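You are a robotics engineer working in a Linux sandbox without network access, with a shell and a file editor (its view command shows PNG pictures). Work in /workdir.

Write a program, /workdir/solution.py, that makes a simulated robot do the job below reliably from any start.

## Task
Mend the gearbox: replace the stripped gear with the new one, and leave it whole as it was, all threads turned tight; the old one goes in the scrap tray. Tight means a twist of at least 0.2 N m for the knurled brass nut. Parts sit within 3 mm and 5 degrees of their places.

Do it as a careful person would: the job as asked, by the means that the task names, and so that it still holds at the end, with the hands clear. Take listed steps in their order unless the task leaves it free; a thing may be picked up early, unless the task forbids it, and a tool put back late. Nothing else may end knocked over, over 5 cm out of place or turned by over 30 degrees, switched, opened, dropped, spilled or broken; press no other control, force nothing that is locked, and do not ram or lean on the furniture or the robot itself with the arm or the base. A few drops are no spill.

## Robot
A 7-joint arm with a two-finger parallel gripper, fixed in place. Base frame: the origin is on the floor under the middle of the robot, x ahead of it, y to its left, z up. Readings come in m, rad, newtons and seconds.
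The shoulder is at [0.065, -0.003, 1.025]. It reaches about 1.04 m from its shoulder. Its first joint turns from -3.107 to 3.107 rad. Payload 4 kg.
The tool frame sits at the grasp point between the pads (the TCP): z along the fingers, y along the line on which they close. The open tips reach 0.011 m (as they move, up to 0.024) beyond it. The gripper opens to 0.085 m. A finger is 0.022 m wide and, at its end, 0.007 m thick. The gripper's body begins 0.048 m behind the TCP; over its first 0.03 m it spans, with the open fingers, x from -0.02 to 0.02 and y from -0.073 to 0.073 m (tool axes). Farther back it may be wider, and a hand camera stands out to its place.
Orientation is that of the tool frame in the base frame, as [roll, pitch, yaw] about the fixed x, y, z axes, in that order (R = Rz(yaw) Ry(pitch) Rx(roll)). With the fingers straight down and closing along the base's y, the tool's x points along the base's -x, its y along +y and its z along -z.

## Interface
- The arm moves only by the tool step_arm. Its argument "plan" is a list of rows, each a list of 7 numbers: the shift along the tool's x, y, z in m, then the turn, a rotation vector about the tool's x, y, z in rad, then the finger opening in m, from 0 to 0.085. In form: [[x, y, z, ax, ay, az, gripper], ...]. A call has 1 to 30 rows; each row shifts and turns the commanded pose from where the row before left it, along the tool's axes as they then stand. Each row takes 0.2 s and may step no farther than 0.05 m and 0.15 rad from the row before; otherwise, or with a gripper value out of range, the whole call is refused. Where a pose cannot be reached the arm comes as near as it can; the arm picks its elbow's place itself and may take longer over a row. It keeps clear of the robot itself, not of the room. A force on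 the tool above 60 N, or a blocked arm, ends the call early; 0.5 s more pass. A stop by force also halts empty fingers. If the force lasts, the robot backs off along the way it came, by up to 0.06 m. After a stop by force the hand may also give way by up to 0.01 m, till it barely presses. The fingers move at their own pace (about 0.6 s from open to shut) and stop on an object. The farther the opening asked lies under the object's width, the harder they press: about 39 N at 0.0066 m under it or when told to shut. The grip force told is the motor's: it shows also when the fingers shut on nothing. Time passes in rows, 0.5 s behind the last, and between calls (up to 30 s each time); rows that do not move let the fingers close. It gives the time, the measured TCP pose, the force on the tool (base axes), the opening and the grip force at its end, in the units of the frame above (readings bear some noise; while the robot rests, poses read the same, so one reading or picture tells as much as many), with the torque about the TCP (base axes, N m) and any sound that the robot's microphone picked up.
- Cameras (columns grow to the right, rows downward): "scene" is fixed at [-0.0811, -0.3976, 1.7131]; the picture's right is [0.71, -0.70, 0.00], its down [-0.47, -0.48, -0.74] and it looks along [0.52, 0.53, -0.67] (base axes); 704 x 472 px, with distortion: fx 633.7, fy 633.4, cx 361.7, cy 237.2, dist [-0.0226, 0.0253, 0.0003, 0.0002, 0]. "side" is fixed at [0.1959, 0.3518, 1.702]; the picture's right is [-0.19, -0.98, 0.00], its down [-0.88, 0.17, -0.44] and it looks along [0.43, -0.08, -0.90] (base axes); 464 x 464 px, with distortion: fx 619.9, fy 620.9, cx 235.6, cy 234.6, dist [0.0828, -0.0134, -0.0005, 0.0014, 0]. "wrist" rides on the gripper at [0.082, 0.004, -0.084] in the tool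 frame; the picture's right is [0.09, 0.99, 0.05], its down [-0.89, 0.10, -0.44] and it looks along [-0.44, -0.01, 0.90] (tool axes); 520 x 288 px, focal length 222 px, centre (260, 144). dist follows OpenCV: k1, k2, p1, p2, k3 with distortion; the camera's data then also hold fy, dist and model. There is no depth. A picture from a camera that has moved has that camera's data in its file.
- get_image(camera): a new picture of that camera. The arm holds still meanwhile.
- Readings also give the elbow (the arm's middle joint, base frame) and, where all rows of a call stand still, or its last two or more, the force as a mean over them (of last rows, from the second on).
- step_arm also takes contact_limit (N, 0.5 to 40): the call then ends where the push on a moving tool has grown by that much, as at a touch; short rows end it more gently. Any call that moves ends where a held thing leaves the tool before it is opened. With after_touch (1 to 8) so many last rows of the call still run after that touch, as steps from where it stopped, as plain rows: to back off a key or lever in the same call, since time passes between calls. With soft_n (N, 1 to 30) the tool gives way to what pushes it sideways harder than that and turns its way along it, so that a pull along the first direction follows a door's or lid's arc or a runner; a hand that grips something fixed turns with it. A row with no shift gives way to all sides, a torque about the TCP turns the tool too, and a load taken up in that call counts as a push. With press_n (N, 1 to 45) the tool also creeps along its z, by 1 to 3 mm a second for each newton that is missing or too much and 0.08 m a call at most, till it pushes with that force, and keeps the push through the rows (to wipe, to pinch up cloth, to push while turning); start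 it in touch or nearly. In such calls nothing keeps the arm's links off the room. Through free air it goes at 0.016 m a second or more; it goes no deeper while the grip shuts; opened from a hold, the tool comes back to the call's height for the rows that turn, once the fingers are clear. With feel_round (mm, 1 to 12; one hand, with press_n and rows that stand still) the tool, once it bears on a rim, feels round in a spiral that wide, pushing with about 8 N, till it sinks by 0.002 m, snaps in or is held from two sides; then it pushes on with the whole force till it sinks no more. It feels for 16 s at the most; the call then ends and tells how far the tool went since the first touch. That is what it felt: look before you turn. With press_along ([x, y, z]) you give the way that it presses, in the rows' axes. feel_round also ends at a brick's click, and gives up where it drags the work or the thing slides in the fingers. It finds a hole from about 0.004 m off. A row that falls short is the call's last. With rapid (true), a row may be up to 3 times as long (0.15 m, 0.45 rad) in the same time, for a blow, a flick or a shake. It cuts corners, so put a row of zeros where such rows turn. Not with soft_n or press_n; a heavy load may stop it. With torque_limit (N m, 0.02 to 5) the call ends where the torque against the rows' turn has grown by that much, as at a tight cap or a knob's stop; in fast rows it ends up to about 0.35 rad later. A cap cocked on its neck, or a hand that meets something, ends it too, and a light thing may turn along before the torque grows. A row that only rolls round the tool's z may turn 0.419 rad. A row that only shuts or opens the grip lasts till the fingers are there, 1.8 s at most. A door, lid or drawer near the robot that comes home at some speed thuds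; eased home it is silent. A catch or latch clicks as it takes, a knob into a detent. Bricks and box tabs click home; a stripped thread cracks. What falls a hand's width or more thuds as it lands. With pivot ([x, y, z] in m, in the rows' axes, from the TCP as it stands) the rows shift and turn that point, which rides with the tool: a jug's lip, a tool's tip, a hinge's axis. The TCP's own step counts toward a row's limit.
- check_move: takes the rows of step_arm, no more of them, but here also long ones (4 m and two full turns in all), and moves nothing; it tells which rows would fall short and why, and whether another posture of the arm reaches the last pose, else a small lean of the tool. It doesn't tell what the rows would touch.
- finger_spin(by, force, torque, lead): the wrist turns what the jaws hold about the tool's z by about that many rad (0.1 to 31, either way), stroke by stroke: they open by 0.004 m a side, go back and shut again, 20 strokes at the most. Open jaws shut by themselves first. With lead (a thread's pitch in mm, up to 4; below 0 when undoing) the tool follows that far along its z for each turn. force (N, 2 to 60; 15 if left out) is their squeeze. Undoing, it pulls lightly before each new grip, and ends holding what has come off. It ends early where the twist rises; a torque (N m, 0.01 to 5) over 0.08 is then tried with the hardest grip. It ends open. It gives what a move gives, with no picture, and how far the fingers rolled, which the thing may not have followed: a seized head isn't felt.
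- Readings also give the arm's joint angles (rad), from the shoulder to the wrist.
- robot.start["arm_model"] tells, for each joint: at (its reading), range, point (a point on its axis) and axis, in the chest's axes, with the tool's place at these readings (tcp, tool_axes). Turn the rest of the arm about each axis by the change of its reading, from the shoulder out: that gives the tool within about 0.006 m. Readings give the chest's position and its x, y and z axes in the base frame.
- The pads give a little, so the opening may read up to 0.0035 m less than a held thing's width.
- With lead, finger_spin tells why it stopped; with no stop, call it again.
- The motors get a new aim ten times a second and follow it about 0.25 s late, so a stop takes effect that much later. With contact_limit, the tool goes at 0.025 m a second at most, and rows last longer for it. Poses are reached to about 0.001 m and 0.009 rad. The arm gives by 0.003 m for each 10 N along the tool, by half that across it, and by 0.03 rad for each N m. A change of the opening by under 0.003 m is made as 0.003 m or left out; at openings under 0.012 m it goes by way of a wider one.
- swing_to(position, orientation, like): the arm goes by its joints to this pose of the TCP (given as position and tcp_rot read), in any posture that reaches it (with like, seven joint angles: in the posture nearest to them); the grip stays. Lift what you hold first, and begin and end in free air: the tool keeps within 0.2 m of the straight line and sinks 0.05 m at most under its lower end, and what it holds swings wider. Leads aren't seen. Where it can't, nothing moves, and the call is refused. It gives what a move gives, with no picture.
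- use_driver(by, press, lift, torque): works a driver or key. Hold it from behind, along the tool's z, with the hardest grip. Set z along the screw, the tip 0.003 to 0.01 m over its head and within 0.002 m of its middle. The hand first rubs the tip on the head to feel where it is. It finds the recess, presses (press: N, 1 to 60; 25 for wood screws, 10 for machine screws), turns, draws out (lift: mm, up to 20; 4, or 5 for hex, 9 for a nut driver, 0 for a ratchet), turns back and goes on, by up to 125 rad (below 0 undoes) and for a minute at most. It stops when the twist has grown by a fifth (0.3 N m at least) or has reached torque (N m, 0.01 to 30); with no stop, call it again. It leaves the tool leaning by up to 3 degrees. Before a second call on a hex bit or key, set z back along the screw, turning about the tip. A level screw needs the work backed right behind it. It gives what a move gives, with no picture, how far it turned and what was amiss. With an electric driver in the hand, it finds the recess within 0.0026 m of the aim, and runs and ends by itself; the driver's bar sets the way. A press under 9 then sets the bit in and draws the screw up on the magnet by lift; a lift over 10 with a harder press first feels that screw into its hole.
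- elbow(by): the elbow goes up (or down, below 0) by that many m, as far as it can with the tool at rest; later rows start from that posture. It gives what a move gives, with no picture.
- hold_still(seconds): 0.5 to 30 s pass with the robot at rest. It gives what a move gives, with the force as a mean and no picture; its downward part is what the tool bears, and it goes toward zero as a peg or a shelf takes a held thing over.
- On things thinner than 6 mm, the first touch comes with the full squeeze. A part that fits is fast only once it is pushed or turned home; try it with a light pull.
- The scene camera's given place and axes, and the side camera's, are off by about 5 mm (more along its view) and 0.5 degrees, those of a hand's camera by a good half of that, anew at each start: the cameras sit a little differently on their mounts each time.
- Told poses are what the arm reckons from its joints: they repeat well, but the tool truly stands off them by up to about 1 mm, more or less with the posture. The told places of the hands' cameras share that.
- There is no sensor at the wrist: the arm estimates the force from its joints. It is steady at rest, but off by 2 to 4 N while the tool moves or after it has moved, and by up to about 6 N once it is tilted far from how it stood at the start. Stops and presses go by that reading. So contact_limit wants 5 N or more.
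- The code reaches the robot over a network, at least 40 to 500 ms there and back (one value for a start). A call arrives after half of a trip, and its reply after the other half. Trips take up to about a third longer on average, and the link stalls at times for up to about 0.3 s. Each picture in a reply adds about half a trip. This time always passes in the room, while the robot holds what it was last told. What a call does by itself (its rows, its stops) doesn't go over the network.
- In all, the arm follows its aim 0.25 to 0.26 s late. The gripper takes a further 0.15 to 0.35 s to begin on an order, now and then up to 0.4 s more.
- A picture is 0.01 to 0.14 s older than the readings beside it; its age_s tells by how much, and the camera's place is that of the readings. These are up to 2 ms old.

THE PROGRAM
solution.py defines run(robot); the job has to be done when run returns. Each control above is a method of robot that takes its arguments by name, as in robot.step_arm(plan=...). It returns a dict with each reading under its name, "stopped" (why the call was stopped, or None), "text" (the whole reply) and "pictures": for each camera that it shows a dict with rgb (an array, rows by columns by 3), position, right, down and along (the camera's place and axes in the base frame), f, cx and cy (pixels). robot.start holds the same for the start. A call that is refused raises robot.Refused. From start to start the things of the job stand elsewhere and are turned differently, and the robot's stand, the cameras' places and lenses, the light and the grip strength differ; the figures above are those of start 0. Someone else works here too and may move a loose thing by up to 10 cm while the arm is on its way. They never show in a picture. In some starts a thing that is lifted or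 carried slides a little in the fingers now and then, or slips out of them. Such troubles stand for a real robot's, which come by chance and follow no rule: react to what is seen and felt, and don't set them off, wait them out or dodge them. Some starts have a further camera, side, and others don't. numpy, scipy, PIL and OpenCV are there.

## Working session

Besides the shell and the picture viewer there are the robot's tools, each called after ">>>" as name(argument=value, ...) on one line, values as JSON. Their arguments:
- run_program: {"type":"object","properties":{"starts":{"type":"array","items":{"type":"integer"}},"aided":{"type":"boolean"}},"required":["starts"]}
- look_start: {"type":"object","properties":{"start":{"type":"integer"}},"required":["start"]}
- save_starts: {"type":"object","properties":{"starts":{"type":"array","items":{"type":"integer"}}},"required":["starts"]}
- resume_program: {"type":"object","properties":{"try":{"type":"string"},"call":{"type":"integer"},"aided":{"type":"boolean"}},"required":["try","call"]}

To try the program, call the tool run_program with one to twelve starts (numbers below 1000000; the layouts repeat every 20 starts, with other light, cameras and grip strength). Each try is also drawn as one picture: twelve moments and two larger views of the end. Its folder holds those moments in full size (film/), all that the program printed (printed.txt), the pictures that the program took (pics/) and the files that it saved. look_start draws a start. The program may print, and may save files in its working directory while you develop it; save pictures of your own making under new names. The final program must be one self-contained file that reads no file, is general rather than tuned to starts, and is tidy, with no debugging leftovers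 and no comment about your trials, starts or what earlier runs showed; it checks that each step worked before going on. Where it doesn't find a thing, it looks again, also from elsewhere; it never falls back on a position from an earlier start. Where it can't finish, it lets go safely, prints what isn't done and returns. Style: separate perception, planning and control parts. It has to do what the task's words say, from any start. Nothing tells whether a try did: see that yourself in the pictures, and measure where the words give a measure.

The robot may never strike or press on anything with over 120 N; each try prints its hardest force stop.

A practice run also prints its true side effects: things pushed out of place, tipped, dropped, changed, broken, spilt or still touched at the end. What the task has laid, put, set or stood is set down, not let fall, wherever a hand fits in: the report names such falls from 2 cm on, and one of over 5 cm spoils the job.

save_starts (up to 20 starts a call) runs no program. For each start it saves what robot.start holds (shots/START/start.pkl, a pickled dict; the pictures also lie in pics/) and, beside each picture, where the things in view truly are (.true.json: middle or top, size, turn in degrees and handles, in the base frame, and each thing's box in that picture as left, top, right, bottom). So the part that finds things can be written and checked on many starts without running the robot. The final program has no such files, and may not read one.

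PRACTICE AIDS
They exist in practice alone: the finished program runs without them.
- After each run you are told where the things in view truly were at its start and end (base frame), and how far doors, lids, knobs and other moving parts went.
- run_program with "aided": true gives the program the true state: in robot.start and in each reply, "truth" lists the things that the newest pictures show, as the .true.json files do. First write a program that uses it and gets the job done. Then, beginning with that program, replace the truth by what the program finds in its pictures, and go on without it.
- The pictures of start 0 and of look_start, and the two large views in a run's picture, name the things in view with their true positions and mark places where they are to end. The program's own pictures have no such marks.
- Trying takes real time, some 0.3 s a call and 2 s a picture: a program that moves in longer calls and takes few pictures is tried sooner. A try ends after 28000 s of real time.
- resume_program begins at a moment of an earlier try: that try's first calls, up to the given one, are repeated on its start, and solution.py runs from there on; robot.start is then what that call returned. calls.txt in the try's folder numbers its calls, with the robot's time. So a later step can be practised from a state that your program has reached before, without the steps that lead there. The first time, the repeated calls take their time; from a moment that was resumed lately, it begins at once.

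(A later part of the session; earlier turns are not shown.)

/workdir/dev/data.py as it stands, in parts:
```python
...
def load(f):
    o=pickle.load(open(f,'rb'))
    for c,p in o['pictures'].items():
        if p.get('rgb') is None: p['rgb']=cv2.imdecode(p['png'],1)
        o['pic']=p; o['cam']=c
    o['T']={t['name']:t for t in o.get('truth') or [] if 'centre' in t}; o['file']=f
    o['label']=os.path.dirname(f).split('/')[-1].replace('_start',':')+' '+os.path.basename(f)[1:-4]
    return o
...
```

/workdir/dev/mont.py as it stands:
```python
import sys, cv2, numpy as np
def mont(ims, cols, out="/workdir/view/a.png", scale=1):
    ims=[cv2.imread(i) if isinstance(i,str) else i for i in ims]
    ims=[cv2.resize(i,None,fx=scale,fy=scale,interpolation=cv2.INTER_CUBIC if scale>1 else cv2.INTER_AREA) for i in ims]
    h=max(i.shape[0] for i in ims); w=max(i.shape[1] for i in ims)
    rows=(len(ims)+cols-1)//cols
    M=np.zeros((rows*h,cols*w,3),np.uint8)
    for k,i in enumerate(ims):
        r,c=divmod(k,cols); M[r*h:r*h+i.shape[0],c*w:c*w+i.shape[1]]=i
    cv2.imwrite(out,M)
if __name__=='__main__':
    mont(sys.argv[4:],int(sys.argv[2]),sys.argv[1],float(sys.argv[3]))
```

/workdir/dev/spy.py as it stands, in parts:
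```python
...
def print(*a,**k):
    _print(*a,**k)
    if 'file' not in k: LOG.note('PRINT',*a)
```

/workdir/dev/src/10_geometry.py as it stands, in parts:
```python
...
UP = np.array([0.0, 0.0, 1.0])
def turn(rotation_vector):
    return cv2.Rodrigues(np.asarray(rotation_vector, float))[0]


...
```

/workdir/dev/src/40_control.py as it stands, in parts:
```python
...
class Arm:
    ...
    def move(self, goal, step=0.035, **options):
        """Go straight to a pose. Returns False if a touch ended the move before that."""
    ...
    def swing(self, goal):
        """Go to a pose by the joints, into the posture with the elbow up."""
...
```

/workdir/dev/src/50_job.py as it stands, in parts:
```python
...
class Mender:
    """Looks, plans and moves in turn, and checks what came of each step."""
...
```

```bash
cd /workdir; cat dev/src/22_finding.py; cat dev/build.sh dev/debug.py dev/spy.py dev/lg.sh dev/ed.py
```

```text
# ======================================================================================
# Perception: finding the parts
# ======================================================================================

# Ratings from which a match counts: white on steel, where it was expected, anywhere, beyond doubt.
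FAINT, LIKELY, FOUND, CERTAIN = 0.25, 0.42, 0.5, 0.68


def tint(part, picture, rgb):
    """How much like a part's colour some of a picture's colours are."""
    red, green, blue = np.moveaxis(rgb, -1, 0)
    warmth = (red - blue) / (red + blue + 10)
    if part.hue is None:
        brightness = np.log((green + 5) / (picture.usual_light + 5))
        return np.clip(0.6 + brightness / 1.5, 0, 1) * np.clip((0.21 - warmth) / 0.1, 0, 1)
    hue = (green - blue) / np.maximum(red - blue, 1)
    alike = np.clip((warmth - 0.08) / 0.2, 0, 1) * np.exp(-((hue - part.hue) / 0.27) ** 2)
    return np.maximum(alike, 0.8 * (red > 243) * (part is NUT))  # brass glints white


def tint_image(part, picture):
    image = tint(part, picture, picture.rgb).astype(np.float32)
    if part.hue is None:  # white in shadow is like the mat in light, but for its sharp borders
        green = picture.rgb[..., 1] + 5
        image *= np.clip(np.log(green / cv2.erode(green, np.ones((15, 15)))) / 0.5 - 0.4, 0, 1)
    return image


def tooth_ripple(picture, place):
    """How the light ripples, once for each tooth, round a gear's rim: as a size up to 1 and a phase."""
    pixels = picture.project(place.to_world(raised(circle(0.0227, 8 * TEETH), 0.003)))
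    light = np.log(sample(picture.rgb, pixels) + 5)
    ripple = np.tanh((light - ndimage.uniform_filter1d(light, 8, axis=0, mode="wrap")) / 0.03)
    spectrum = np.fft.fft(ripple * picture.shows(pixels)[:, None], axis=0, norm="forward")
    return max(spectrum[TEETH], key=abs) * np.pi / 2


def rating(part, pictures, place):
    """How well a part at that place explains the pictures, by its edges and its colour."""
    face = place.to_world(raised(circle(0.6) * part.half[:2], 0))
    tints = np.concatenate([tint(part, picture, picture.colours(face))
                            [picture.shows(picture.project(face))] for picture in pictures])
    colour = np.clip(tints.mean() / 0.35, 0, 1) if tints.size else 0.8
    score = edge_score(pictures, part.shape, place)
    if part.shape is GEAR_SHAPE:
        ripple = np.mean([abs(tooth_ripple(picture, place)) for picture in pictures])
        score += 0.7 * max(ripple - 0.25, 0)
    return score * colour


def colour_spots(part, pictures, middle, radius, levels, count):
    """The places where a patch of the part's colour and size stands out, best first."""
    length, width, height = part.half
    cell = max(width / 6, radius / 130)
    steps = np.arange(-radius, radius, cell)
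    stretch = np.array([length - width, 0])
    rim = circle(1, 8)
    inside = np.linspace(-1, 1, 5)[:, None] * stretch
    around = rim * (1.5 * width + 0.004) + np.sign(rim.round(6)) * stretch
    tints = [tint_image(part, picture) for picture in pictures]

    def probe(image, offset, yaw):
        cells = np.round(turn(yaw * UP)[:2, :2] @ offset / cell).astype(int)
        return np.roll(image, -cells, axis=(0, 1))

    spots = []
    for level in levels:
        points = grid(middle[0] + steps, middle[1] + steps, [level + height])[:, :, 0]
        pixels = [picture.project(points) for picture in pictures]
        shown = np.array([picture.shows(at) for picture, at in zip(pictures, pixels)])
        views = shown.sum(axis=0)
        seen = sum(shown * [sample(*pair) for pair in zip(tints, pixels)]) / (views + 0.3)
        seen = cv2.GaussianBlur(seen.astype(np.float32), (0, 0), 0.5 * width / cell)
        for yaw in np.arange(0, np.pi, np.pi / 16) if stretch.any() else [0.0]:
            core = np.mean([probe(seen, offset, yaw) for offset in inside], axis=0)
            merit = np.mean([np.sqrt(np.clip(core - probe(seen, offset, yaw), 0, 1))
                             for offset in around], axis=0)
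            merit *= views >= min(2, len(pictures))
            peaks = np.argwhere((merit == cv2.dilate(merit, np.ones((9, 9)))) & (merit > 0.25))
            spots += [(merit[i, j], points[i, j] - height * UP, yaw) for i, j in peaks]
    chosen = []
    for _, point, yaw in sorted(spots, key=lambda spot: -spot[0]):
        if len(chosen) < count and all(apart(point, other.origin) > length for other in chosen):
            chosen.append(Frame(point, turn(yaw * UP)))
    return chosen


def best_shift(shape, pictures, place, shifts):
    """The agreement and the place, out of many shifted ones, at which an outline agrees best."""
    agreement, count = np.zeros(len(shifts)), 1
    for picture in pictures:
        points, pixels, normals = picture.outline(shape, place)
        moved = picture.project(place.to_world(points) + 1e-3 * np.eye(3)[:, None])
        tried = pixels + np.tensordot(shifts, (moved - pixels) * 1e3, axes=1)
        agreement += picture.agreement(tried, normals).sum(axis=1)
        count += len(pixels)
    return agreement.max() / count, place.shifted(shifts[agreement.argmax()])


def shifts_within(sideways, upward=0.0, count=15):
    across = np.linspace(-sideways, sideways, count)
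    return grid(across, across, np.arange(-upward, upward + 1e-6, 0.003)).reshape(-1, 3)


def refined(part, pictures, place, free=True):
    """A place fitted to the edges; if it is not free, it keeps its height and tilt."""
    spread = [0.004, 0.004, 0.004 * free, 0.15 * free, 0.15 * free, 0.1, 0.04 * (part is TRAY)]

    def arrange(change):
        return [(part.shape, replace(place.nudged(change), scale=place.scale + change[6]))]

    fitted = arrange(fit_edges(pictures, arrange, spread))[0][1]
    if part is NEW_GEAR:  # the gaps between its white teeth are dark
        phase = np.angle(-sum(tooth_ripple(picture, fitted) for picture in pictures))
        fitted = replace(fitted, axes=fitted.axes @ turn(-phase / TEETH * UP))
    return fitted


def lying_on(part, place, level):
    return place.shifted((level - place.to_world(part.shape.corners)[:, 2].min()) * UP)


def ways_to_lie(part, spot, tumbled):
    """Attitudes to try for a part at a spot of its colour."""
    if part is TRAY:
        return [turn(yaw * UP) for yaw in np.arange(0, part.period, 0.06)]
    if part is BRIDGE:
        yaws = np.add.outer([0, np.pi], np.linspace(-0.12, 0.12, 7)).ravel()
        leans = [(0, 0)] + [(0, np.pi / 2), (0.25, 0), (-0.25, 0), (0.5, 0), (-0.5, 0)] * tumbled
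        return [Rotation.from_euler("ZYX", [spot.yaw + yaw, *lean]).as_matrix()
                for yaw, lean in product(yaws, leans)]
    tilted = product(np.radians([35, 62, 90, 118, 145]), np.arange(12) * np.pi / 6)
    return [turn(tilt * heading(side))
            for tilt, side in [(0, 0), (np.pi, 0)] + list(tilted) * tumbled]


def showing(pictures, place):
    return [picture for picture in pictures if picture.shows(picture.project(place.origin))]


def best_match(part, pictures, middle, radius, bench, tumbled):
    """The rating and place of a part that lies flat on the table, or anyhow if it has tumbled."""
    scale = bench.gearbox.scale
    rest = lying_on(part, Frame(middle, scale=scale), bench.table).origin[2]
    levels = rest + np.arange(0, 0.075 if tumbled else 0.001, 0.008)
    shifts = shifts_within(min(0.6 * part.half[0], 0.013), 0.009 * tumbled, 21)
    twins = [place for other, place in bench.places.items()
             if other is not part and other.shape is part.shape]
    matches = [(0.0, None)]
    for spot in colour_spots(part, pictures, middle, radius, levels, 4 if tumbled else 10):
        views = showing(pictures, spot)
        if not views or any(apart(spot.origin, twin.origin) < 0.02 for twin in twins):
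            continue
        guesses = [Frame(spot.origin, axes, scale) for axes in ways_to_lie(part, spot, tumbled)]
        if not tumbled:
            guesses = [lying_on(part, guess, bench.table) for guess in guesses]
        tried = [best_shift(part.shape, views, guess, shifts) for guess in guesses]
        for _, guess in sorted(tried, key=lambda pair: -pair[0])[:5 if tumbled else 2]:
            place = refined(part, views, guess, free=tumbled)
            matches.append((rating(part, views, place), place))
    return max(matches, key=lambda match: match[0])


def locate(part, pictures, middle, radius, bench, fallen=False):
    """Where a part lies within a radius, or None."""
    score, place = best_match(part, pictures, middle, radius, bench, tumbled=False)
    if part is not TRAY and (fallen or score < CERTAIN):
        other_score, other = best_match(part, pictures, middle, radius, bench, tumbled=True)
        if other_score > max(score, FOUND) + 0.06:
            return other
    return place if score > FOUND else None


def on_stud(part, pictures, gearbox):
    """Where a part sits on the stud, at its seat or short of it, or None."""
    seat = seat_of(part, gearbox)
    views = showing(pictures, seat)
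    if len(views) < 2:
        return None
    rises = np.arange(0, STUD_TIP - part.seat[2] + 0.012, 0.001)[:, None] * UP
    place = refined(part, views, best_shift(part.shape, views, seat, rises)[1])
    centred = apart(place.origin, seat.origin) < 0.004
    enough = FAINT if part is NEW_GEAR else LIKELY
    return place if centred and rating(part, views, place) > enough else None


def tracked(part, picture, place):
    """A place made exact by a close picture, or None if the part has left it."""
    _, guess = best_shift(part.shape, [picture], place, shifts_within(0.005))
    seen = refined(part, [picture], guess, free=False)
    still = apart(seen.origin, place.origin) < 0.003 + 0.04 * part.half[1]
    return seen if still and rating(part, [picture], seen) > LIKELY else None


def shift_in_hand(part, picture, tool, place):
    """How far a held part seems to lie off its place along the pads, or None if it is not seen."""
    along = tool.axes[:, 0]
    _, guess = best_shift(part.shape, [picture], place, np.arange(-0.008, 0.008, 0.0004)[:, None] * along)

    def arrange(change):
        return [(part.shape, guess.shifted(tool.axes[:, :2] @ change))]

    seen = arrange(fit_edges([picture], arrange, [0.002, 0.0005], (2, 1.5)))[0][1]
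    return (seen.origin - place.origin) @ along if edge_score([picture], part.shape, seen) > 0.2 else None


def seat_of(part, gearbox):
    return replace(gearbox, origin=gearbox.to_world(part.seat))


def fit_gearbox(pictures, guess, nut_top=None):
    """The closed gearbox's frame, the wrist camera's mount correction and the fit's rating."""
    pictures = [copy(picture) for picture in pictures]

    def placed(change):
        for picture in pictures:
            picture.remount(change[:6])
        return Frame(guess.origin + change[6:9], turn((guess.yaw + change[9]) * UP),
                     guess.scale + change[10])

    def in_detail(change):
        gearbox = placed(rough + change)
        nut = seat_of(NUT, gearbox)
        slack = change[11] if nut_top is None else nut_top - nut.to_world([0, 0, NUT.half[2]])[2]
        return [(PLATE, gearbox), (BRIDGE.shape, seat_of(BRIDGE, gearbox)),
                (NUT.shape, nut.shifted(slack * UP))]

    spread = [0.003] * 3 + [0.006] * 3 + [0.01] * 3 + [0.05, 0.03, 0.001]
    rough = fit_edges(pictures, lambda change: [(CLOSED_GEARBOX, placed(change))], spread,
                      reaches=(5, 4, 3), slide=14)
    change = rough + fit_edges(pictures, in_detail, spread, (5, 3, 2, 1.5))
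    gearbox = placed(change)
    return gearbox, change[:6], edge_score(pictures, CLOSED_GEARBOX, gearbox)


def colour_balance(pictures, gearbox):
    """Gains that make the gearbox's steel plate grey."""
    plate = gearbox.to_world(grid(np.linspace(-0.06, 0.06, 13), [-0.032, 0.032], [PLATE_LEVEL]))
    colours = np.reshape([picture.colours(plate) for picture in pictures], (-1, 3)) + 1
    return np.clip(np.median(colours[:, :1] / colours, axis=0), 0.75, 1.4)


def find_gearbox(pictures, middle, radius, levels):
    """The closed gearbox's frame, from wrist pictures taken at several places, or None."""
    fits = [(None, None, FOUND)]
    for spot in colour_spots(BRIDGE, pictures, middle, radius, levels, 4):
        views = showing(pictures, spot)
        tried = [best_shift(BRIDGE.shape, views, Frame(spot.origin, turn(yaw * UP)),
                            shifts_within(0.012, 0.012))
                 for yaw in spot.yaw + np.linspace(-0.12, 0.12, 7)]
        bridge = max(tried, key=lambda pair: pair[0])[1]
        for axes in (bridge.axes, turn(np.pi * UP) @ bridge.axes):
            guess = Frame(bridge.origin - axes @ BRIDGE.seat, axes)
            _, guess = best_shift(CLOSED_GEARBOX, views, guess, shifts_within(0.016, 0.021))
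            fits.append(fit_gearbox(views, guess))
    return max(fits, key=lambda fit: fit[2])[0]


#!/bin/sh
# build.sh [dev [extra files]]
cd /workdir/dev
if [ "$1" = dev ]; then shift; cat src/*.py debug.py spy.py "$@" > ../solution.py; else cat src/*.py > ../solution.py; fi
python3 -c "exec(open('/workdir/solution.py').read())" && wc -l ../solution.py


import pickle as _pickle, sys as _sys, time as _time
class _Log:
    def __init__(s, robot):
        s.r=robot; s.start=robot.start; s.Refused=robot.Refused; s.n=0; s.k=0; s.last=robot.start; s.f=open('log.txt','w'); s.tag=None
        _pickle.dump(robot.start,open('start.pkl','wb'))
    def note(s,*a):
        print('  #',*a,file=s.f); s.f.flush()
    def __getattr__(s,name):
        def call(**kw):
            if s.k>900: raise SystemExit("call cap")
            try: o=getattr(s.r,name)(**kw)
            except s.Refused as e:
                s.k+=1; print(s.k,name,'REFUSED',e,file=s.f); s.f.flush(); raise
            s.k+=1
            fr=_sys._getframe(1); st=[]
            while fr and fr.f_code.co_name not in('run',): st+=[fr.f_code.co_name]*(fr.f_code.co_name not in('picture','spy','move')); fr=fr.f_back
            if name=='get_image':
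                tag=s.tag or (st[0] if st else 'x'); s.tag=None
                d=dict(o,reading={k:v for k,v in s.last.items() if k not in('pictures','truth')},stack=st,call=s.k)
                d['pictures']={c:dict(p,rgb=None,png=cv2.imencode('.png',p['rgb'])[1]) for c,p in o['pictures'].items()}
                _pickle.dump(d,open(f'p{s.n:03d}_{tag}.pkl','wb'))
                tr=' '.join(f"{t['name'].split()[0]}{t['centre']}y{t['yaw']:.0f}t{t['tilt']}" for t in o.get('truth') or [] if 'centre' in t and t['name'] in('new gear','bearing bridge','knurled brass nut','stripped gear') and np.linalg.norm(np.array(t['centre'])-s.last['position'])<0.06)
                print(s.k,'PIC',s.n,tag,kw['camera'],tr,file=s.f); s.n+=1
            elif 'position' in o:
                s.last=o
                ex={k:v for k,v in o.items() if k not in ('stopped','text','time_s','position','tcp_rot','wrist_force','moment','gripper_width','grip_force','joint angles','elbow','chest position','chest axes','truth','pictures','arm_model','mean force') and not k.startswith('joints allow') and not k.startswith('stopped')}
                stop=(o['stopped'] or '').replace("the force on the tool changed by as much as was asked; the commanded pose now lies on the row's line, as far along as the tool got",'TOUCH')
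                print(s.k,o['time_s'],name if name!='step_arm' else '','<'.join(st[1:3]),{k:(round(v,3) if isinstance(v,float) else v) for k,v in kw.items() if k not in('plan','position','orientation','like')} or '',o['position'],o['tcp_rot'],'F',o['wrist_force'],'M',o['moment'][2],'w',o['gripper_width'],o['grip_force'],ex or '',stop,file=s.f)
            s.f.flush()
            return o
        return call
_run=run
def run(robot):
    global LOG
    LOG=_Log(robot); t=_time.time(); c=_time.process_time()
    _run(LOG)
    print('real %.0f cpu %.0f'%(_time.time()-t,_time.process_time()-c))


def _d(f):
    if f is None: return None
    if isinstance(f,tuple): return tuple(_d(v) for v in f)
    if isinstance(f,Frame): return '[%.1f %.1f %.1f y%.0f t%.0f]'%(*(f.origin*1e3),np.degrees(f.yaw),np.degrees(f.tilt))
    if isinstance(f,Grasp): return 'G'+_d(f.place)
    if isinstance(f,(float,np.floating)): return round(float(f),4)
    if isinstance(f,np.ndarray): return np.round(f*1e3,1).tolist()
    return f
def _spy(owner,name):
    get,put=(owner.__getitem__,owner.__setitem__) if isinstance(owner,dict) else (lambda n:getattr(owner,n),lambda n,v:setattr(owner,n,v))
    f=get(name)
    def spy(*a,**k):
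        t=_time.process_time(); r=f(*a,**k)
        LOG.note(name,*[v.name for v in a if isinstance(v,Part)],k or '',_d(r),'%.1fs'%(_time.process_time()-t)); return r
    put(name,spy)
for _n in('best_match','on_stud','tracked','shift_in_hand','find_gearbox'): _spy(globals(),_n)
for _n in('grasp','parking','scrapping','seating'): _spy(Planner,_n)
_spy(Arm,'start_thread')
_bring=Mender.bring
def _save(m,name):
    b=m.bench; _pickle.dump(dict(mount=m.camera.mount,bal=m.camera.balance,box=vars(b.gearbox),places={p.name:vars(f) for p,f in b.places.items()},votes=__import__('zlib').compress(b.votes.tobytes(),1),call=LOG.k),open(name,'wb'))
def bring(self,part,*a,**k):
    LOG.note('=== BRING',part.name,a[0].__name__); _save(self,'state%03d.pkl'%LOG.k); _bring(self,part,*a,**k)
Mender.bring=bring
_print=print
def print(*a,**k):
    _print(*a,**k)
    if 'file' not in k: LOG.note('PRINT',*a)
#!/bin/sh
# lg.sh run pattern before after
grep -B$3 -A$4 -- "$2" /workdir/runs/$1/log.txt | grep -v "swing<cross  .*[0-9]  $\|set_fingers<travel" | sed "s/{'contact_limit': \([0-9]*\)}/c\1/; s/{'tumbled': \(.\)[a-z]*}/\1/; s/ M -\?[0-9.]* w/ w/; s/stopped in row [0-9]*: //; s/, /,/g" | cut -c1-${5:-190}
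def sub(f,a,b):
    f='/workdir/dev/src/'+f+'.py'; s=open(f).read(); assert s.count(a)==1,(f,a,s.count(a)); open(f,'w').write(s.replace(a,b))
def span(f,a,b,new):
    f='/workdir/dev/src/'+f+'.py'; s=open(f).read(); i=s.index(a); j=s.index(b,i); open(f,'w').write(s[:i]+new+s[j:])
```

```bash
cd /workdir; grep -n "PRINT" runs/016_start49/log.txt; grep -B12 -A14 -m1 "PRINT" runs/016_start49/log.txt | cut -c1-420
```

```text
72:  # PRINT Trying again: a move was cut short: out of reach.
82:  # PRINT Stopped, as the brass nut can't be laid down. Not done: take off the nut and the bridge; put the stripped gear in the tray; fit the new gear; put the bridge back; screw the nut tight; see that the stripped gear is still in the tray.
97:  # PRINT real 175 cpu 7
54 91.5 swing_to swing<cross  [0.6364, 0.0615, 0.9805] [-3.141, 0.002, 0.688] F [0.1, 0.7, 0.6] M 0.01 w 0.0384 0.1  
55 94.0 swing_to swing<cross  [0.5848, 0.1778, 0.8963] [3.14, 0.0, 1.477] F [0.3, -0.5, -1.1] M -0.18 w 0.0384 0.1  
56 95.2  travel<take  [0.5847, 0.1781, 0.8555] [3.142, -0.002, 1.475] F [0.1, 0.9, -0.6] M -0.17 w 0.0384 0.1  
57 97.7  feel_to<take {'contact_limit': 6} [0.5843, 0.1773, 0.8303] [3.142, 0.0, 1.475] F [-0.9, -0.2, 0.5] M -0.08 w 0.0384 0.1  
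58 175.3 finger_spin unscrew<take {'by': -31.0, 'force': 40, 'lead': -1.0} [0.5853, 0.1785, 0.8337] [-3.136, 0.0, -2.545] F [-0.3, 0.7, 0.8] M -0.02 w 0.0377 0.0 {'fingers rolled': -14.835, 'strokes': 6} 
59 247.1 finger_spin unscrew<take {'by': -31.0, 'force': 40, 'lead': -1.0} [0.5852, 0.1782, 0.8357] [3.138, 0.004, -2.543] F [-1.1, -1.4, -0.7] M -0.06 w 0.0377 0.2 {'fingers rolled': -12.566, 'strokes': 5} 
60 267.5 finger_spin unscrew<take {'by': -31.0, 'force': 40, 'lead': -1.0} [0.5842, 0.177, 0.8415] [3.133, 0.002, -2.548] F [-0.4, 0.5, -0.8] M -0.08 w 0.0252 41.9 {'fingers rolled': -3.142, 'strokes': 2} it has come off its thread and is still held
61 268.4  set_fingers<close_on  [0.5841, 0.1769, 0.8413] [3.133, 0.002, -2.548] F [-0.6, 0.6, -0.7] M -0.08 w 0.0252 41.6  
62 269.9  feel_to<lift_free {'contact_limit': 25} [0.5841, 0.177, 0.8512] [3.135, 0.002, -2.548] F [-1.6, 0.7, -0.9] M -0.06 w 0.0252 41.4  
  # parking  [587.5 -2.7 767.7 y-126 t180] 0.1s
63 270.8  rise<travel  [0.5841, 0.1772, 0.853] [3.133, 0.002, -2.548] F [-1.5, 0.7, -1.1] M 0.03 w 0.0252 41.8  
64 273.4  cross<travel  [0.5863, 0.0258, 0.8519] [3.136, 0.0, -2.255] F [-0.5, 0.9, -0.9] M -0.08 w 0.0252 41.6 {'out of reach, approached as far as the arm can': 'row 6 (row 6: joint 7 at its end (1 is at the shoulder); short by 0.028 m and 0.07 rad)'} 
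  # PRINT Trying again: a move was cut short: out of reach.
65 274.6  feel_to<lift_free {'contact_limit': 25} [0.5867, 0.026, 0.8601] [3.136, 0.0, -2.255] F [-0.8, 1.2, -1.9] M -0.16 w 0.0252 42.4  
  # parking  [587.5 -2.7 767.7 y-126 t180] 0.1s
66 275.6  cross<travel  [0.5859, 0.025, 0.8555] [3.136, 0.0, -2.255] F [-0.7, 1.2, 0.0] M -0.08 w 0.0252 42.3 {'out of reach, approached as far as the arm can': 'row 1 (row 1: joint 7 at its end (1 is at the shoulder); short by 0.023 m and 0.017 rad)'} 
67 277.0  feel_to<lift_free {'contact_limit': 25} [0.5864, 0.0242, 0.8642] [3.136, 0.002, -2.255] F [-0.5, -0.2, -1.4] M -0.12 w 0.0252 41.6  
  # parking  [587.5 -2.7 767.7 y-126 t180] 0.1s
68 278.0  cross<travel  [0.5852, 0.022, 0.8597] [3.136, 0.0, -2.264] F [-0.1, -0.1, -0.5] M -0.09 w 0.0252 41.3 {'out of reach, approached as far as the arm can': 'row 1 (row 1: joint 7 at its end (1 is at the shoulder); short by 0.024 m and 0.017 rad)'} 
69 279.3  feel_to<lift_free {'contact_limit': 25} [0.5852, 0.0225, 0.8676] [3.136, 0.0, -2.264] F [-0.2, 0.1, 0.0] M -0.14 w 0.0252 41.6  
  # parking  [587.5 -2.7 767.7 y-126 t180] 0.1s
70 280.2  cross<travel  [0.5848, 0.0214, 0.8644] [3.138, -0.002, -2.262] F [-1.0, 1.4, -0.6] M -0.12 w 0.0252 41.3 {'out of reach, approached as far as the arm can': 'row 1 (row 1: joint 6, 7 at its end (1 is at the shoulder); short by 0.026 m and 0.017 rad)'} 
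  # PRINT Stopped, as the brass nut can't be laid down. Not done: take off the nut and the bridge; put the stripped gear in the tray; fit the new gear; put the bridge back; screw the nut tight; see that the stripped gear is still in the tray.
71 281.5  feel_to<lift_free {'contact_limit': 25} [0.5853, 0.0216, 0.8718] [3.136, 0.0, -2.264] F [-0.9, -0.5, -0.4] M -0.06 w 0.0252 41.9  
  # parking  [587.5 -2.7 767.7 y-126 t180] 0.1s
72 282.5  cross<travel  [0.5838, 0.0184, 0.8623] [3.138, 0.0, -2.264] F [-2.5, 0.0, -0.6] M 0.01 w 0.0252 41.7 {'out of reach, approached as far as the arm can': 'row 1 (row 1: joint 6, 7 at its end (1 is at the shoulder); short by 0.02 m and 0.017 rad)'} 
73 283.8  feel_to<lift_free {'contact_limit': 25} [0.5834, 0.0183, 0.87] [3.136, -0.004, -2.264] F [-1.3, 0.6, -1.0] M -0.13 w 0.0252 42.3  
```

```bash
cd /workdir; cat runs/016_start49/calls.txt | sed -n 55,68p | cut -c1-300; python3 - <<'E'
import pickle,glob
s=pickle.load(open('runs/016_start49/start.pkl','rb'))
print(s['arm_model']['range'], s['joint angles'])
for r in sorted(glob.glob('runs/01[56]_start*')):
    import re
    L=open(r+'/log.txt').read().split('\n')
    for i,l in enumerate(L):
        if 'come off its thread' in l:
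            print(r, re.findall(r'\[[^\]]*\]',l)[:2], [x for x in L[i:i+5] if 'parking' in x][:1])
            break
E
```

```text
55 94.0 s swing_to
56 95.2 s step_arm
57 97.7 s step_arm
58 175.3 s finger_spin
59 247.1 s finger_spin
60 267.5 s finger_spin
61 268.4 s step_arm
62 269.9 s step_arm
63 270.8 s step_arm
64 273.4 s step_arm
65 274.6 s step_arm
66 275.6 s step_arm
67 277.0 s step_arm
68 278.0 s step_arm
[[-3.05433, 3.05433], [-2.19911, 2.19911], [-3.05433, 3.05433], [0.03491, 2.53073], [-3.05433, 3.05433], [-2.04204, 2.04204], [-3.05433, 3.05433]] [-0.211, 0.414, -0.862, 1.417, 0.312, 1.452, 2.496]
runs/015_start0 ['[0.5537, 0.3029, 0.8383]', '[-3.142, 0.016, -2.414]'] ['  # parking  [594.2 123.6 765.2 y92 t180] 0.1s']
runs/015_start1 ['[0.6352, 0.262, 0.8386]', '[3.136, 0.001, -2.691]'] ['  # parking  [535.3 122.8 760.0 y117 t180] 0.1s']
runs/015_start2 ['[0.5212, 0.23, 0.8463]', '[3.136, 0.001, -2.353]'] ['  # parking  [421.0 369.6 770.2 y95 t180] 0.1s']
runs/015_start27 ['[0.5423, 0.3175, 0.8468]', '[3.136, -0.004, -2.374]'] ['  # parking  [441.9 457.2 771.6 y94 t180] 0.1s']
runs/015_start29 ['[0.5842, 0.1782, 0.8416]', '[3.138, 0.003, -2.536]'] ['  # parking  [504.9 -1.5 768.4 y85 t180] 0.1s']
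runs/015_start3 ['[0.6185, 0.377, 0.8389]', '[3.131, 0.005, -2.709]'] ['  # parking  [558.2 217.5 766.6 y95 t180] 0.1s']
runs/015_start4 ['[0.6467, 0.3274, 0.8326]', '[-3.14, -0.014, -2.752]'] ['  # parking  [546.0 227.6 762.1 y93 t180] 0.1s']
runs/015_start5 ['[0.6879, 0.1212, 0.8327]', '[3.124, 0.009, -3.023]'] ['  # parking  [607.7 281.8 762.3 y57 t180] 0.1s']
runs/015_start6 ['[0.6754, 0.2054, 0.835]', '[3.125, 0.012, -2.97]'] ['  # parking  [575.3 66.2 763.2 y90 t180] 0.1s']
runs/015_start7 ['[0.5421, 0.317, 0.8478]', '[3.138, 0.0, -2.374]'] ['  # parking  [441.9 457.1 772.3 y94 t180] 0.1s']
runs/015_start8 ['[0.6744, 0.2085, 0.8447]', '[3.135, -0.003, -2.845]'] ['  # parking  [574.0 68.9 771.5 y88 t180] 0.1s']
runs/015_start9 ['[0.5843, 0.1767, 0.8415]', '[3.133, 0.001, -2.529]'] ['  # parking  [585.2 -2.2 767.9 y85 t180] 0.1s']
runs/016_start43 ['[0.6184, 0.3773, 0.8401]', '[3.14, 0.005, -2.705]'] ['  # parking  [556.5 190.4 766.8 y155 t180] 0.1s']
runs/016_start45 ['[0.6873, 0.1217, 0.8319]', '[-3.14, 0.0, -3.033]'] ['  # parking  [597.1 -53.1 759.9 y147 t180] 0.1s']
runs/016_start47 ['[0.5423, 0.3167, 0.8446]', '[3.131, -0.003, -2.368]'] ['  # parking  [451.3 190.0 771.6 y-116 t180] 0.1s']
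runs/016_start48 ['[0.6745, 0.2094, 0.8438]', '[3.131, 0.011, -2.842]'] ['  # parking  [555.6 234.4 773.2 y177 t180] 0.1s']
runs/016_start49 ['[0.5842, 0.177, 0.8415]', '[3.133, 0.002, -2.548]'] ['  # parking  [587.5 -2.7 767.7 y-126 t180] 0.1s']
runs/016_start6 ['[0.6743, 0.2055, 0.8347]', '[3.128, 0.003, -2.969]'] ['  # parking  [554.7 245.7 763.0 y-180 t180] 0.1s']
```

```bash
cd /workdir; cat dev/data.py dev/src.py; python3 - <<'E'
import pickle,glob
n=0
for f in sorted(glob.glob('runs/0*/p*.pkl')):
    try: d=pickle.load(open(f,'rb'))
    except Exception as e: continue
    q=d.get('reading',{}).get('joint angles') if isinstance(d,dict) else None
    if q and (abs(q[6])>2.4 or abs(q[2])>0.4):
        print(f,d.get('call'),q); n+=1
        if n>40: break
E
```

```text
import pickle,glob,cv2,os,numpy as np
def load(f):
    o=pickle.load(open(f,'rb'))
    for c,p in o['pictures'].items():
        if p.get('rgb') is None: p['rgb']=cv2.imdecode(p['png'],1)
        o['pic']=p; o['cam']=c
    o['T']={t['name']:t for t in o.get('truth') or [] if 'centre' in t}; o['file']=f
    o['label']=os.path.dirname(f).split('/')[-1].replace('_start',':')+' '+os.path.basename(f)[1:-4]
    return o
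def files(pattern,runs='0*'):
    return sorted(glob.glob(f'/workdir/runs/{runs}/p[0-9][0-9][0-9]_{pattern}.pkl'))
import glob,sys,os
if os.path.exists("/workdir/view/a.png"): os.remove("/workdir/view/a.png")
sys.path.insert(0,'/workdir/dev')
for _f in sorted(glob.glob('/workdir/dev/src/*.py')): exec(compile(open(_f).read(),_f,'exec'))
from data import load,files
from mont import mont
np.set_printoptions(precision=2,suppress=True,linewidth=220)
def overlay(pic,items,scale=3,pad=25,label='',gamma=0.7,size=None):
    px=np.vstack([pic.outline(s,f)[1] for s,f in items])
    c=(px.min(0)+px.max(0))/2; h=(px.max(0)-px.min(0))/2+pad
    if size: scale=size/(2*h.max()); h=np.array([h.max()]*2)
    M=np.array([[scale,0,-(c[0]-h[0])*scale],[0,scale,-(c[1]-h[1])*scale]])
    im=cv2.warpAffine(pic.rgb,M,(int(2*h[0]*scale),int(2*h[1]*scale)),flags=cv2.INTER_CUBIC)
    im=(255*(np.clip(im,0,255)/255)**gamma).astype(np.uint8)[...,::-1].copy()
    for p in px[pic.shows(px)]: cv2.circle(im,tuple(np.round((p-c+h)*scale*16).astype(int)),12,(0,255,0),-1,cv2.LINE_AA,4)
    cv2.putText(im,label,(3,12),0,0.4,(0,255,255),1)
    return im
import pickle,time,types
def cal(): return pickle.load(open('/workdir/dev/cal.pkl','rb'))
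def tool_of(r): return Frame(np.array(r['position']),Rotation.from_euler('xyz',r['tcp_rot']).as_matrix())
def wrist(o,c=dict(mount=np.zeros(6),bal=1)):
    p=Picture(o['pic'],c['mount'],c['bal']); t=tool_of(o['reading'])
    for b in finger_blocks(o['reading']['gripper_width']): p.hide(t.to_world(b.reshape(-1,3)))
    return p
NAMES={NUT:'knurled brass nut',BRIDGE:'bearing bridge',OLD_GEAR:'stripped gear',NEW_GEAR:'new gear',TRAY:'scrap tray'}
runs/011_start1/p006_cal.pkl 13 [0.695, 0.915, 0.552, 1.127, -0.459, 1.216, -0.25]
runs/011_start3/p006_cal.pkl 13 [0.798, 1.012, 0.518, 0.873, -0.447, 1.351, -0.339]
runs/012_start20/p006_cal.pkl 13 [0.874, 0.799, 0.569, 1.372, -0.452, 1.1, -0.23]
runs/012_start27/p006_cal.pkl 13 [0.944, 0.798, 0.641, 1.379, -0.496, 1.124, -0.199]
runs/012_start28/p006_cal.pkl 13 [0.569, 0.939, 0.546, 1.031, -0.456, 1.279, -0.15]
runs/012_start4/p006_cal.pkl 13 [0.733, 1.005, 0.557, 0.927, -0.483, 1.311, -0.26]
runs/012_start5/p005_cal.pkl 11 [0.162, 1.023, -0.054, 0.798, 0.047, 1.318, 2.414]
runs/012_start5/p006_cal.pkl 13 [0.422, 0.915, 0.496, 1.107, -0.414, 1.211, -0.033]
runs/012_start6/p006_cal.pkl 13 [0.559, 0.946, 0.534, 1.047, -0.449, 1.257, -0.103]
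runs/012_start7/p006_cal.pkl 13 [0.983, 0.817, 0.719, 1.382, -0.56, 1.147, -0.152]
runs/012_start8/p006_cal.pkl 13 [0.529, 0.923, 0.447, 1.033, -0.374, 1.258, -0.192]
runs/012_start9/p006_cal.pkl 13 [0.583, 0.717, 0.41, 1.47, -0.316, 1.023, -0.215]
runs/013_start9/p021_scrap.pkl 102 [-0.119, 1.052, -0.044, 0.894, 0.044, 1.196, 2.606]
runs/015_start29/p021_scrap.pkl 116 [-0.124, 1.044, -0.049, 0.911, 0.049, 1.185, 2.606]
runs/015_start9/p021_scrap.pkl 111 [-0.119, 1.047, -0.033, 0.901, 0.033, 1.196, 2.618]
```

```bash
cd /workdir; python3 - <<'E'
s=open('dev/debug.py').read()
s=s.replace("ex or '',stop,file=s.f)","ex or '',stop,('q',o['joint angles']) if abs(o['joint angles'][2])>0.3 else '',file=s.f)")
open('dev/debug.py','w').write(s)
E
cat dev/x_drift.py | head -30
cat > dev/x_unroll.py <<'E'

def _run(robot):
    m=Mender(robot); arm=m.arm
    arm.opening=0.016
    print('q',arm.joints, robot.start.get('elbow'))
    for k in range(4):
        arm.move(replace(arm.aim,axes=turn(0.9*UP)@arm.aim.axes))
        print('q',arm.joints,arm.pose.origin)
    arm.swing(arm.aim)
    print('q',arm.joints,arm.pose.origin)
E
dev/build.sh dev x_unroll.py
```

```text
def _run(robot):
    m=Mender(robot); a=m.arm
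    def rep(t): print(t,np.round((a.pose.origin-a.aim.origin)*1e3,1),np.round(turn_between(a.aim.axes,a.pose.axes)*1e3),file=LOG.g)
    LOG.g=open('out.txt','w')
    P=Frame(np.array([0.58,0.15,1.0]),attitude(-1.57))
    a.swing(P); rep('swing')
    for k in range(6): a.move(a.aim.shifted(-0.01*UP),step=0.003); rep('plain down')
    a.move(P); rep('up')
    for k in range(6): a.feel_to(a.aim.shifted(-0.01*UP)); rep('feel down')
    a.move(P); rep('up')
    a.move(P); rep('stay')
    for k in range(2): a.move(a.aim.shifted(-0.01*UP),step=0.003); rep('plain down')
    a.swing(P); rep('swing')
    for k in range(6): a.feel_to(a.aim.shifted(0.01*UP),force=25); rep('feel up')
    a.move(P); rep('down')
    a.swing(P); rep('swing')
    for d in ([1,0,0],[-1,0,0],[0,1,0],[0,-1,0]):
        for k in range(5): a.move(a.aim.shifted(0.0003*np.array(d))); rep('nudge %s'%d)
    for d in ([1,0,0],[-1,0,0],[0,1,0],[0,-1,0]):
        a.move(P.shifted(-0.05*np.array(d))); a.move(P); rep('arrive along %s'%d)
        for k in range(2): a.move(a.aim); rep('  stay')
        for k in range(3): a.move(a.aim.shifted(-0.006*UP),step=0.002); rep('  plain down')
    LOG.g.close()
1782 ../solution.py
```

>>> resume_program(try="016_start49", call=63)

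```text
start 49: the program crashed; ended at 271 s after 0 calls; force stops 0; side effects: gd nut is still touched; picture: runs/017_start49/film.png
truly, at the start (base frame, m): output gear middle [0.581, 0.135, 0.784], turned -95.0 degrees; new gear middle [0.516, 0.102, 0.752], turned 109.0 degrees; bearing bridge middle [0.586, 0.186, 0.8], turned -95.0 degrees; knurled brass nut middle [0.585, 0.178, 0.813], turned -94.0 degrees; stripped gear middle [0.585, 0.178, 0.784], turned -95.0 degrees; scrap tray top [0.712, -0.067, 0.746], turned -106.0 degrees; red lamp middle [0.514, -0.158, 0.753], turned -141.0 degrees; square pillar middle [0.644, -0.159, 0.809], turned -120.0 degrees
truly, at the end (base frame, m): output gear middle [0.581, 0.135, 0.784], turned -95.0 degrees; new gear middle [0.516, 0.102, 0.752], turned 109.0 degrees; bearing bridge middle [0.586, 0.186, 0.8], turned -95.0 degrees; knurled brass nut middle [0.585, 0.178, 0.834], turned -144.0 degrees; stripped gear middle [0.585, 0.178, 0.784], turned -95.0 degrees; scrap tray top [0.712, -0.067, 0.746], turned -106.0 degrees; scrap tray middle [0.712, -0.067, 0.753], turned -106.0 degrees; square pillar middle [0.644, -0.159, 0.809], turned -120.0 degrees; red lamp middle [0.514, -0.158, 0.753], turned -141.0 degrees; pillar stand middle [0.644, -0.159, 0.752], turned -120.0 degrees; leaflet middle [0.925, 0.044, 0.876], turned -98.0 degrees; knurled nut middle [0.466, -0.233, 0.749], turned -70.0 degrees
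Traceback (most recent call last):
  File "solution.py", line 1741, in run
    _run(LOG)
    ~~~~^^^^^
  File "solution.py", line 1775, in _run
    m=Mender(robot); arm=m.arm
  File "solution.py", line 1344, in __init__
    self.camera = WristCamera(robot)
                  ~~~~~~~~~~~^^^^^^^
  File "solution.py", line 709, in __init__
    first = Picture(robot.start["pictures"]["wrist"], self.mount, self.balance)
                    ~~~~~~~~~~~~~~~~~~~~~~~^^^^^^^^^
KeyError: 'wrist'
```

```bash
cd /workdir; cat > dev/x_unroll.py <<'E'

def _run(robot):
    print('q',robot.start['joint angles'], robot.start.get('elbow'))
    for k in range(4):
        o=robot.step_arm(plan=[[0,0,0,0,0,-0.14,0.016]]*6)
        print('q',o['joint angles'],o['position'],o['elbow'],o['stopped'])
    o=robot.swing_to(position=o['position'],orientation=o['tcp_rot'],like=[0.33,.8,0,1.3,0,1.1,0.5])
    print('q',o['joint angles'],o['position'],o['elbow'],o['text'])
E
dev/build.sh dev x_unroll.py
```

```text
1780 ../solution.py
```

>>> resume_program(try="016_start49", call=63)

```text
start 49: the program ran to its end; ended at 291 s after 5 calls; force stops 0; side effects: gd nut is still touched; picture: runs/018_start49/film.png
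truly, at the start (base frame, m): output gear middle [0.581, 0.135, 0.784], turned -95.0 degrees; new gear middle [0.516, 0.102, 0.752], turned 109.0 degrees; bearing bridge middle [0.586, 0.186, 0.8], turned -95.0 degrees; knurled brass nut middle [0.585, 0.178, 0.813], turned -94.0 degrees; stripped gear middle [0.585, 0.178, 0.784], turned -95.0 degrees; scrap tray top [0.712, -0.067, 0.746], turned -106.0 degrees; red lamp middle [0.514, -0.158, 0.753], turned -141.0 degrees; square pillar middle [0.644, -0.159, 0.809], turned -120.0 degrees
truly, at the end (base frame, m): output gear middle [0.581, 0.135, 0.784], turned -95.0 degrees; new gear middle [0.516, 0.102, 0.752], turned 109.0 degrees; bearing bridge middle [0.586, 0.186, 0.8], turned -95.0 degrees; knurled brass nut middle [0.585, 0.179, 0.832], turned -116.0 degrees; stripped gear middle [0.585, 0.178, 0.784], turned -95.0 degrees; scrap tray top [0.712, -0.067, 0.746], turned -106.0 degrees; scrap tray middle [0.712, -0.067, 0.753], turned -106.0 degrees; square pillar middle [0.644, -0.159, 0.809], turned -120.0 degrees; red lamp middle [0.514, -0.158, 0.753], turned -141.0 degrees; pillar stand middle [0.644, -0.159, 0.752], turned -120.0 degrees; leaflet middle [0.925, 0.044, 0.876], turned -98.0 degrees; knurled nut middle [0.466, -0.233, 0.749], turned -70.0 degrees
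q [-0.108, 0.932, -0.864, 1.361, 0.716, 1.171, 2.909] [0.3921, -0.0442, 1.2801]
q [-0.188, 1.548, -1.951, 1.361, 1.625, 1.939, 3.063] [0.5843, 0.177, 0.8522] [0.47, -0.0919, 1.0402] None
q [-0.188, 1.548, -1.951, 1.361, 1.625, 1.939, 3.063] [0.5842, 0.1771, 0.8521] [0.47, -0.0919, 1.0402] None
q [-0.188, 1.548, -1.951, 1.361, 1.625, 1.939, 3.063] [0.5842, 0.1771, 0.8521] [0.47, -0.0919, 1.0402] None
q [-0.188, 1.548, -1.951, 1.361, 1.625, 1.939, 3.063] [0.5842, 0.1771, 0.8521] [0.47, -0.0919, 1.0402] None
q [0.845, 0.963, 1.066, 1.41, -0.862, 1.271, -1.763] [0.5844, 0.1771, 0.8522] [0.298, 0.2549, 1.2609] time_s: 290.7
position: [0.5844, 0.1771, 0.8522]
tcp_rot: [3.137, 0.007, -2.055]
wrist_force: [0.0, -0.3, -0.6]
moment: [0.13, 0.02, 0.01]
gripper_width: 0.0252
grip_force: 41.7
joint angles: [0.845, 0.963, 1.066, 1.41, -0.862, 1.271, -1.763]
elbow: [0.298, 0.2549, 1.2609]
chest position: [-0.0001, 0.0, 1.0249]
chest axes: [[1.0, 0.0, 0.0], [0.0, 1.0, 0.0], [0.0, 0.0, 1.0]]
real 15 cpu 0
```

```bash
cd /workdir; python3 - <<'E'
import pickle,glob,re,numpy as np
for r in sorted(glob.glob('runs/01[56]_start*')):
    L=open(r+'/log.txt').read().split('\n'); out=[]
    for i,l in enumerate(L):
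        if 'finger_spin' in l:
            def roll(l):
                a=[eval(x) for x in re.findall(r'\[[^\]]*\]',l)[:2]]
                az=np.arctan2(a[0][1],a[0][0]-0.065); return '%.2f/%.1f'%((np.pi-az+a[1][2]+np.pi+np.pi)%(2*np.pi)-np.pi,a[0][2]*1e3%100)
            if 'finger_spin' not in L[i-1]:
                j=i-1
                while L[j].startswith('  #'): j-=1
                out.append('| '+roll(L[j])+' ->')
            out.append(roll(l))
    print(r[5:],*out)
E
cat > dev/x_unroll.py <<'E'

def _run(robot):
    print('q',robot.start['joint angles'], robot.start.get('elbow'))
    for k in range(2):
        o=robot.step_arm(plan=[[0,0,0,0,0,0.14,0.016]]*6)
        print('q',o['joint angles'],o['position'],o['elbow'],o['stopped'])
    for k in range(2):
      o=robot.elbow(by=0.2)
      print('q',o['joint angles'],o['position'],o['elbow'],o['stopped'],o['time_s'],o['text'][-200:])
E
dev/build.sh dev x_unroll.py
```

```text
015_start0 | 1.05/27.2 -> -2.97/31.6 -2.97/38.3 | -0.25/33.3 -> 2.89/30.2 3.06/28.3 -2.03/27.6
015_start1 | 0.57/24.1 -> 3.00/28.2 -3.10/30.6 -3.12/33.0 -3.12/38.6 | -0.21/31.7 -> 3.10/28.6 3.09/27.5 -0.80/26.8
015_start2 | 1.20/33.4 -> -2.83/36.9 -2.82/38.3 -2.82/40.8 -2.82/46.3 | -0.11/41.1 -> 2.69/36.7 2.68/34.6 -0.11/32.8
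015_start27 | 1.05/33.4 -> -2.97/36.0 -2.96/38.9 -2.96/41.3 -2.96/46.8 | -0.25/39.9 -> 2.89/36.8 3.06/35.0 -0.74/34.1
015_start29 | 1.15/30.9 -> -2.87/33.9 -2.86/36.5 -2.87/41.6 | -0.15/36.5 -> 2.82/34.5 2.99/32.3 -0.55/31.1
015_start3 | 1.06/28.2 -> 2.98/30.1 2.98/31.8 2.98/38.9 | -0.24/35.6 -> -3.04/33.6 -3.05/30.7 0.16/28.8
015_start4 | 1.11/21.4 -> 2.85/23.3 3.02/25.5 3.02/26.5 3.02/32.6 | -0.19/28.4 -> -2.99/28.0 -3.00/27.5 -0.41/25.8
015_start5 | 1.33/22.8 -> 3.07/24.5 3.07/26.2 3.07/32.7 | 0.03/27.3 -> -3.12/25.2 -3.12/23.7 -1.51/23.3
015_start6 | 1.25/24.8 -> 2.99/26.8 2.99/28.7 2.99/35.0
015_start7 | 1.06/33.9 -> -2.95/37.5 -2.96/40.5 -2.96/47.8 | -0.24/40.2 -> 2.89/37.8 2.89/36.6 0.26/34.3
015_start8 | 1.20/32.1 -> 2.94/34.6 3.11/37.9 3.11/44.7 | -0.09/37.8 -> -3.06/35.8 -1.22/32.9
015_start9 | 1.16/30.5 -> -2.86/32.4 -2.85/35.3 -2.86/41.5 | -0.15/36.6 -> 2.81/34.9 2.98/31.2 -0.37/30.8
016_start43 | 1.07/28.1 -> 2.98/30.9 2.98/33.1 2.98/40.1 | -0.14/35.0 -> -3.10/33.4 -2.93/31.5 0.27/30.6
016_start45 | 1.32/20.2 -> 3.06/22.7 3.06/24.5 3.06/31.9 | -0.03/26.6 -> 3.11/24.4 3.10/22.1 -1.71/21.4
016_start47 | 1.06/33.4 -> -2.95/36.2 -2.95/38.0 -2.95/44.6 | -0.17/39.5 -> 2.98/38.2 2.97/36.9 -0.30/37.2
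016_start48 | 1.19/33.8 -> 2.94/35.5 3.11/37.5 3.11/43.8 | -0.15/38.9 -> -3.12/37.3 -1.33/33.8
016_start49 | 1.15/30.3 -> -2.88/33.7 -2.87/35.7 -2.88/41.5
016_start6 | 1.25/24.9 -> 3.00/26.8 3.00/28.3 2.99/34.7 | -0.05/31.1 -> 3.09/28.5 -3.02/26.8 0.08/25.0
1781 ../solution.py
```

>>> resume_program(try="016_start49", call=63)

```text
start 49: the program ran to its end; ended at 278 s after 4 calls; force stops 0; side effects: gd nut is still touched; picture: runs/019_start49/film.png
truly, at the start (base frame, m): output gear middle [0.581, 0.135, 0.784], turned -95.0 degrees; new gear middle [0.516, 0.102, 0.752], turned 109.0 degrees; bearing bridge middle [0.586, 0.186, 0.8], turned -95.0 degrees; knurled brass nut middle [0.585, 0.178, 0.813], turned -94.0 degrees; stripped gear middle [0.585, 0.178, 0.784], turned -95.0 degrees; scrap tray top [0.712, -0.067, 0.746], turned -106.0 degrees; red lamp middle [0.514, -0.158, 0.753], turned -141.0 degrees; square pillar middle [0.644, -0.159, 0.809], turned -120.0 degrees
truly, at the end (base frame, m): output gear middle [0.581, 0.135, 0.784], turned -95.0 degrees; new gear middle [0.516, 0.102, 0.752], turned 109.0 degrees; bearing bridge middle [0.586, 0.186, 0.8], turned -95.0 degrees; knurled brass nut middle [0.585, 0.177, 0.834], turned 120.0 degrees; stripped gear middle [0.585, 0.178, 0.784], turned -95.0 degrees; scrap tray top [0.712, -0.067, 0.746], turned -106.0 degrees; scrap tray middle [0.712, -0.067, 0.753], turned -106.0 degrees; square pillar middle [0.644, -0.159, 0.809], turned -120.0 degrees; red lamp middle [0.514, -0.158, 0.753], turned -141.0 degrees; pillar stand middle [0.644, -0.159, 0.752], turned -120.0 degrees; leaflet middle [0.925, 0.044, 0.876], turned -98.0 degrees; knurled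 nut middle [0.466, -0.233, 0.749], turned -70.0 degrees
q [-0.108, 0.932, -0.864, 1.361, 0.716, 1.171, 2.909] [0.3921, -0.0442, 1.2801]
q [-0.03, 0.866, -0.674, 1.367, 0.552, 1.098, 2.178] [0.5845, 0.1777, 0.852] [0.378, -0.0159, 1.3002] None
q [0.066, 0.812, -0.469, 1.372, 0.377, 1.047, 1.461] [0.5841, 0.1773, 0.8526] [0.3632, 0.014, 1.317] None
q [0.337, 0.754, 0.035, 1.384, -0.038, 1.002, 1.768] [0.5844, 0.1774, 0.8525] [0.3338, 0.0899, 1.3311] None 276.5 002, 1.768]
elbow: [0.3338, 0.0899, 1.3311]
out of reach, approached as far as the arm can: row 1
chest position: [-0.0001, 0.0, 1.0249]
chest axes: [[1.0, 0.0, 0.0], [0.0, 1.0, 0.0], [0.0, 0.0, 1.0]]
q [0.337, 0.756, 0.033, 1.384, -0.038, 1.002, 1.766] [0.5844, 0.1772, 0.8523] [0.3338, 0.0899, 1.3311] None 277.5 002, 1.766]
elbow: [0.3338, 0.0899, 1.3311]
out of reach, approached as far as the arm can: row 1
chest position: [-0.0001, 0.0, 1.0249]
chest axes: [[1.0, 0.0, 0.0], [0.0, 1.0, 0.0], [0.0, 0.0, 1.0]]
real 4 cpu 0
```

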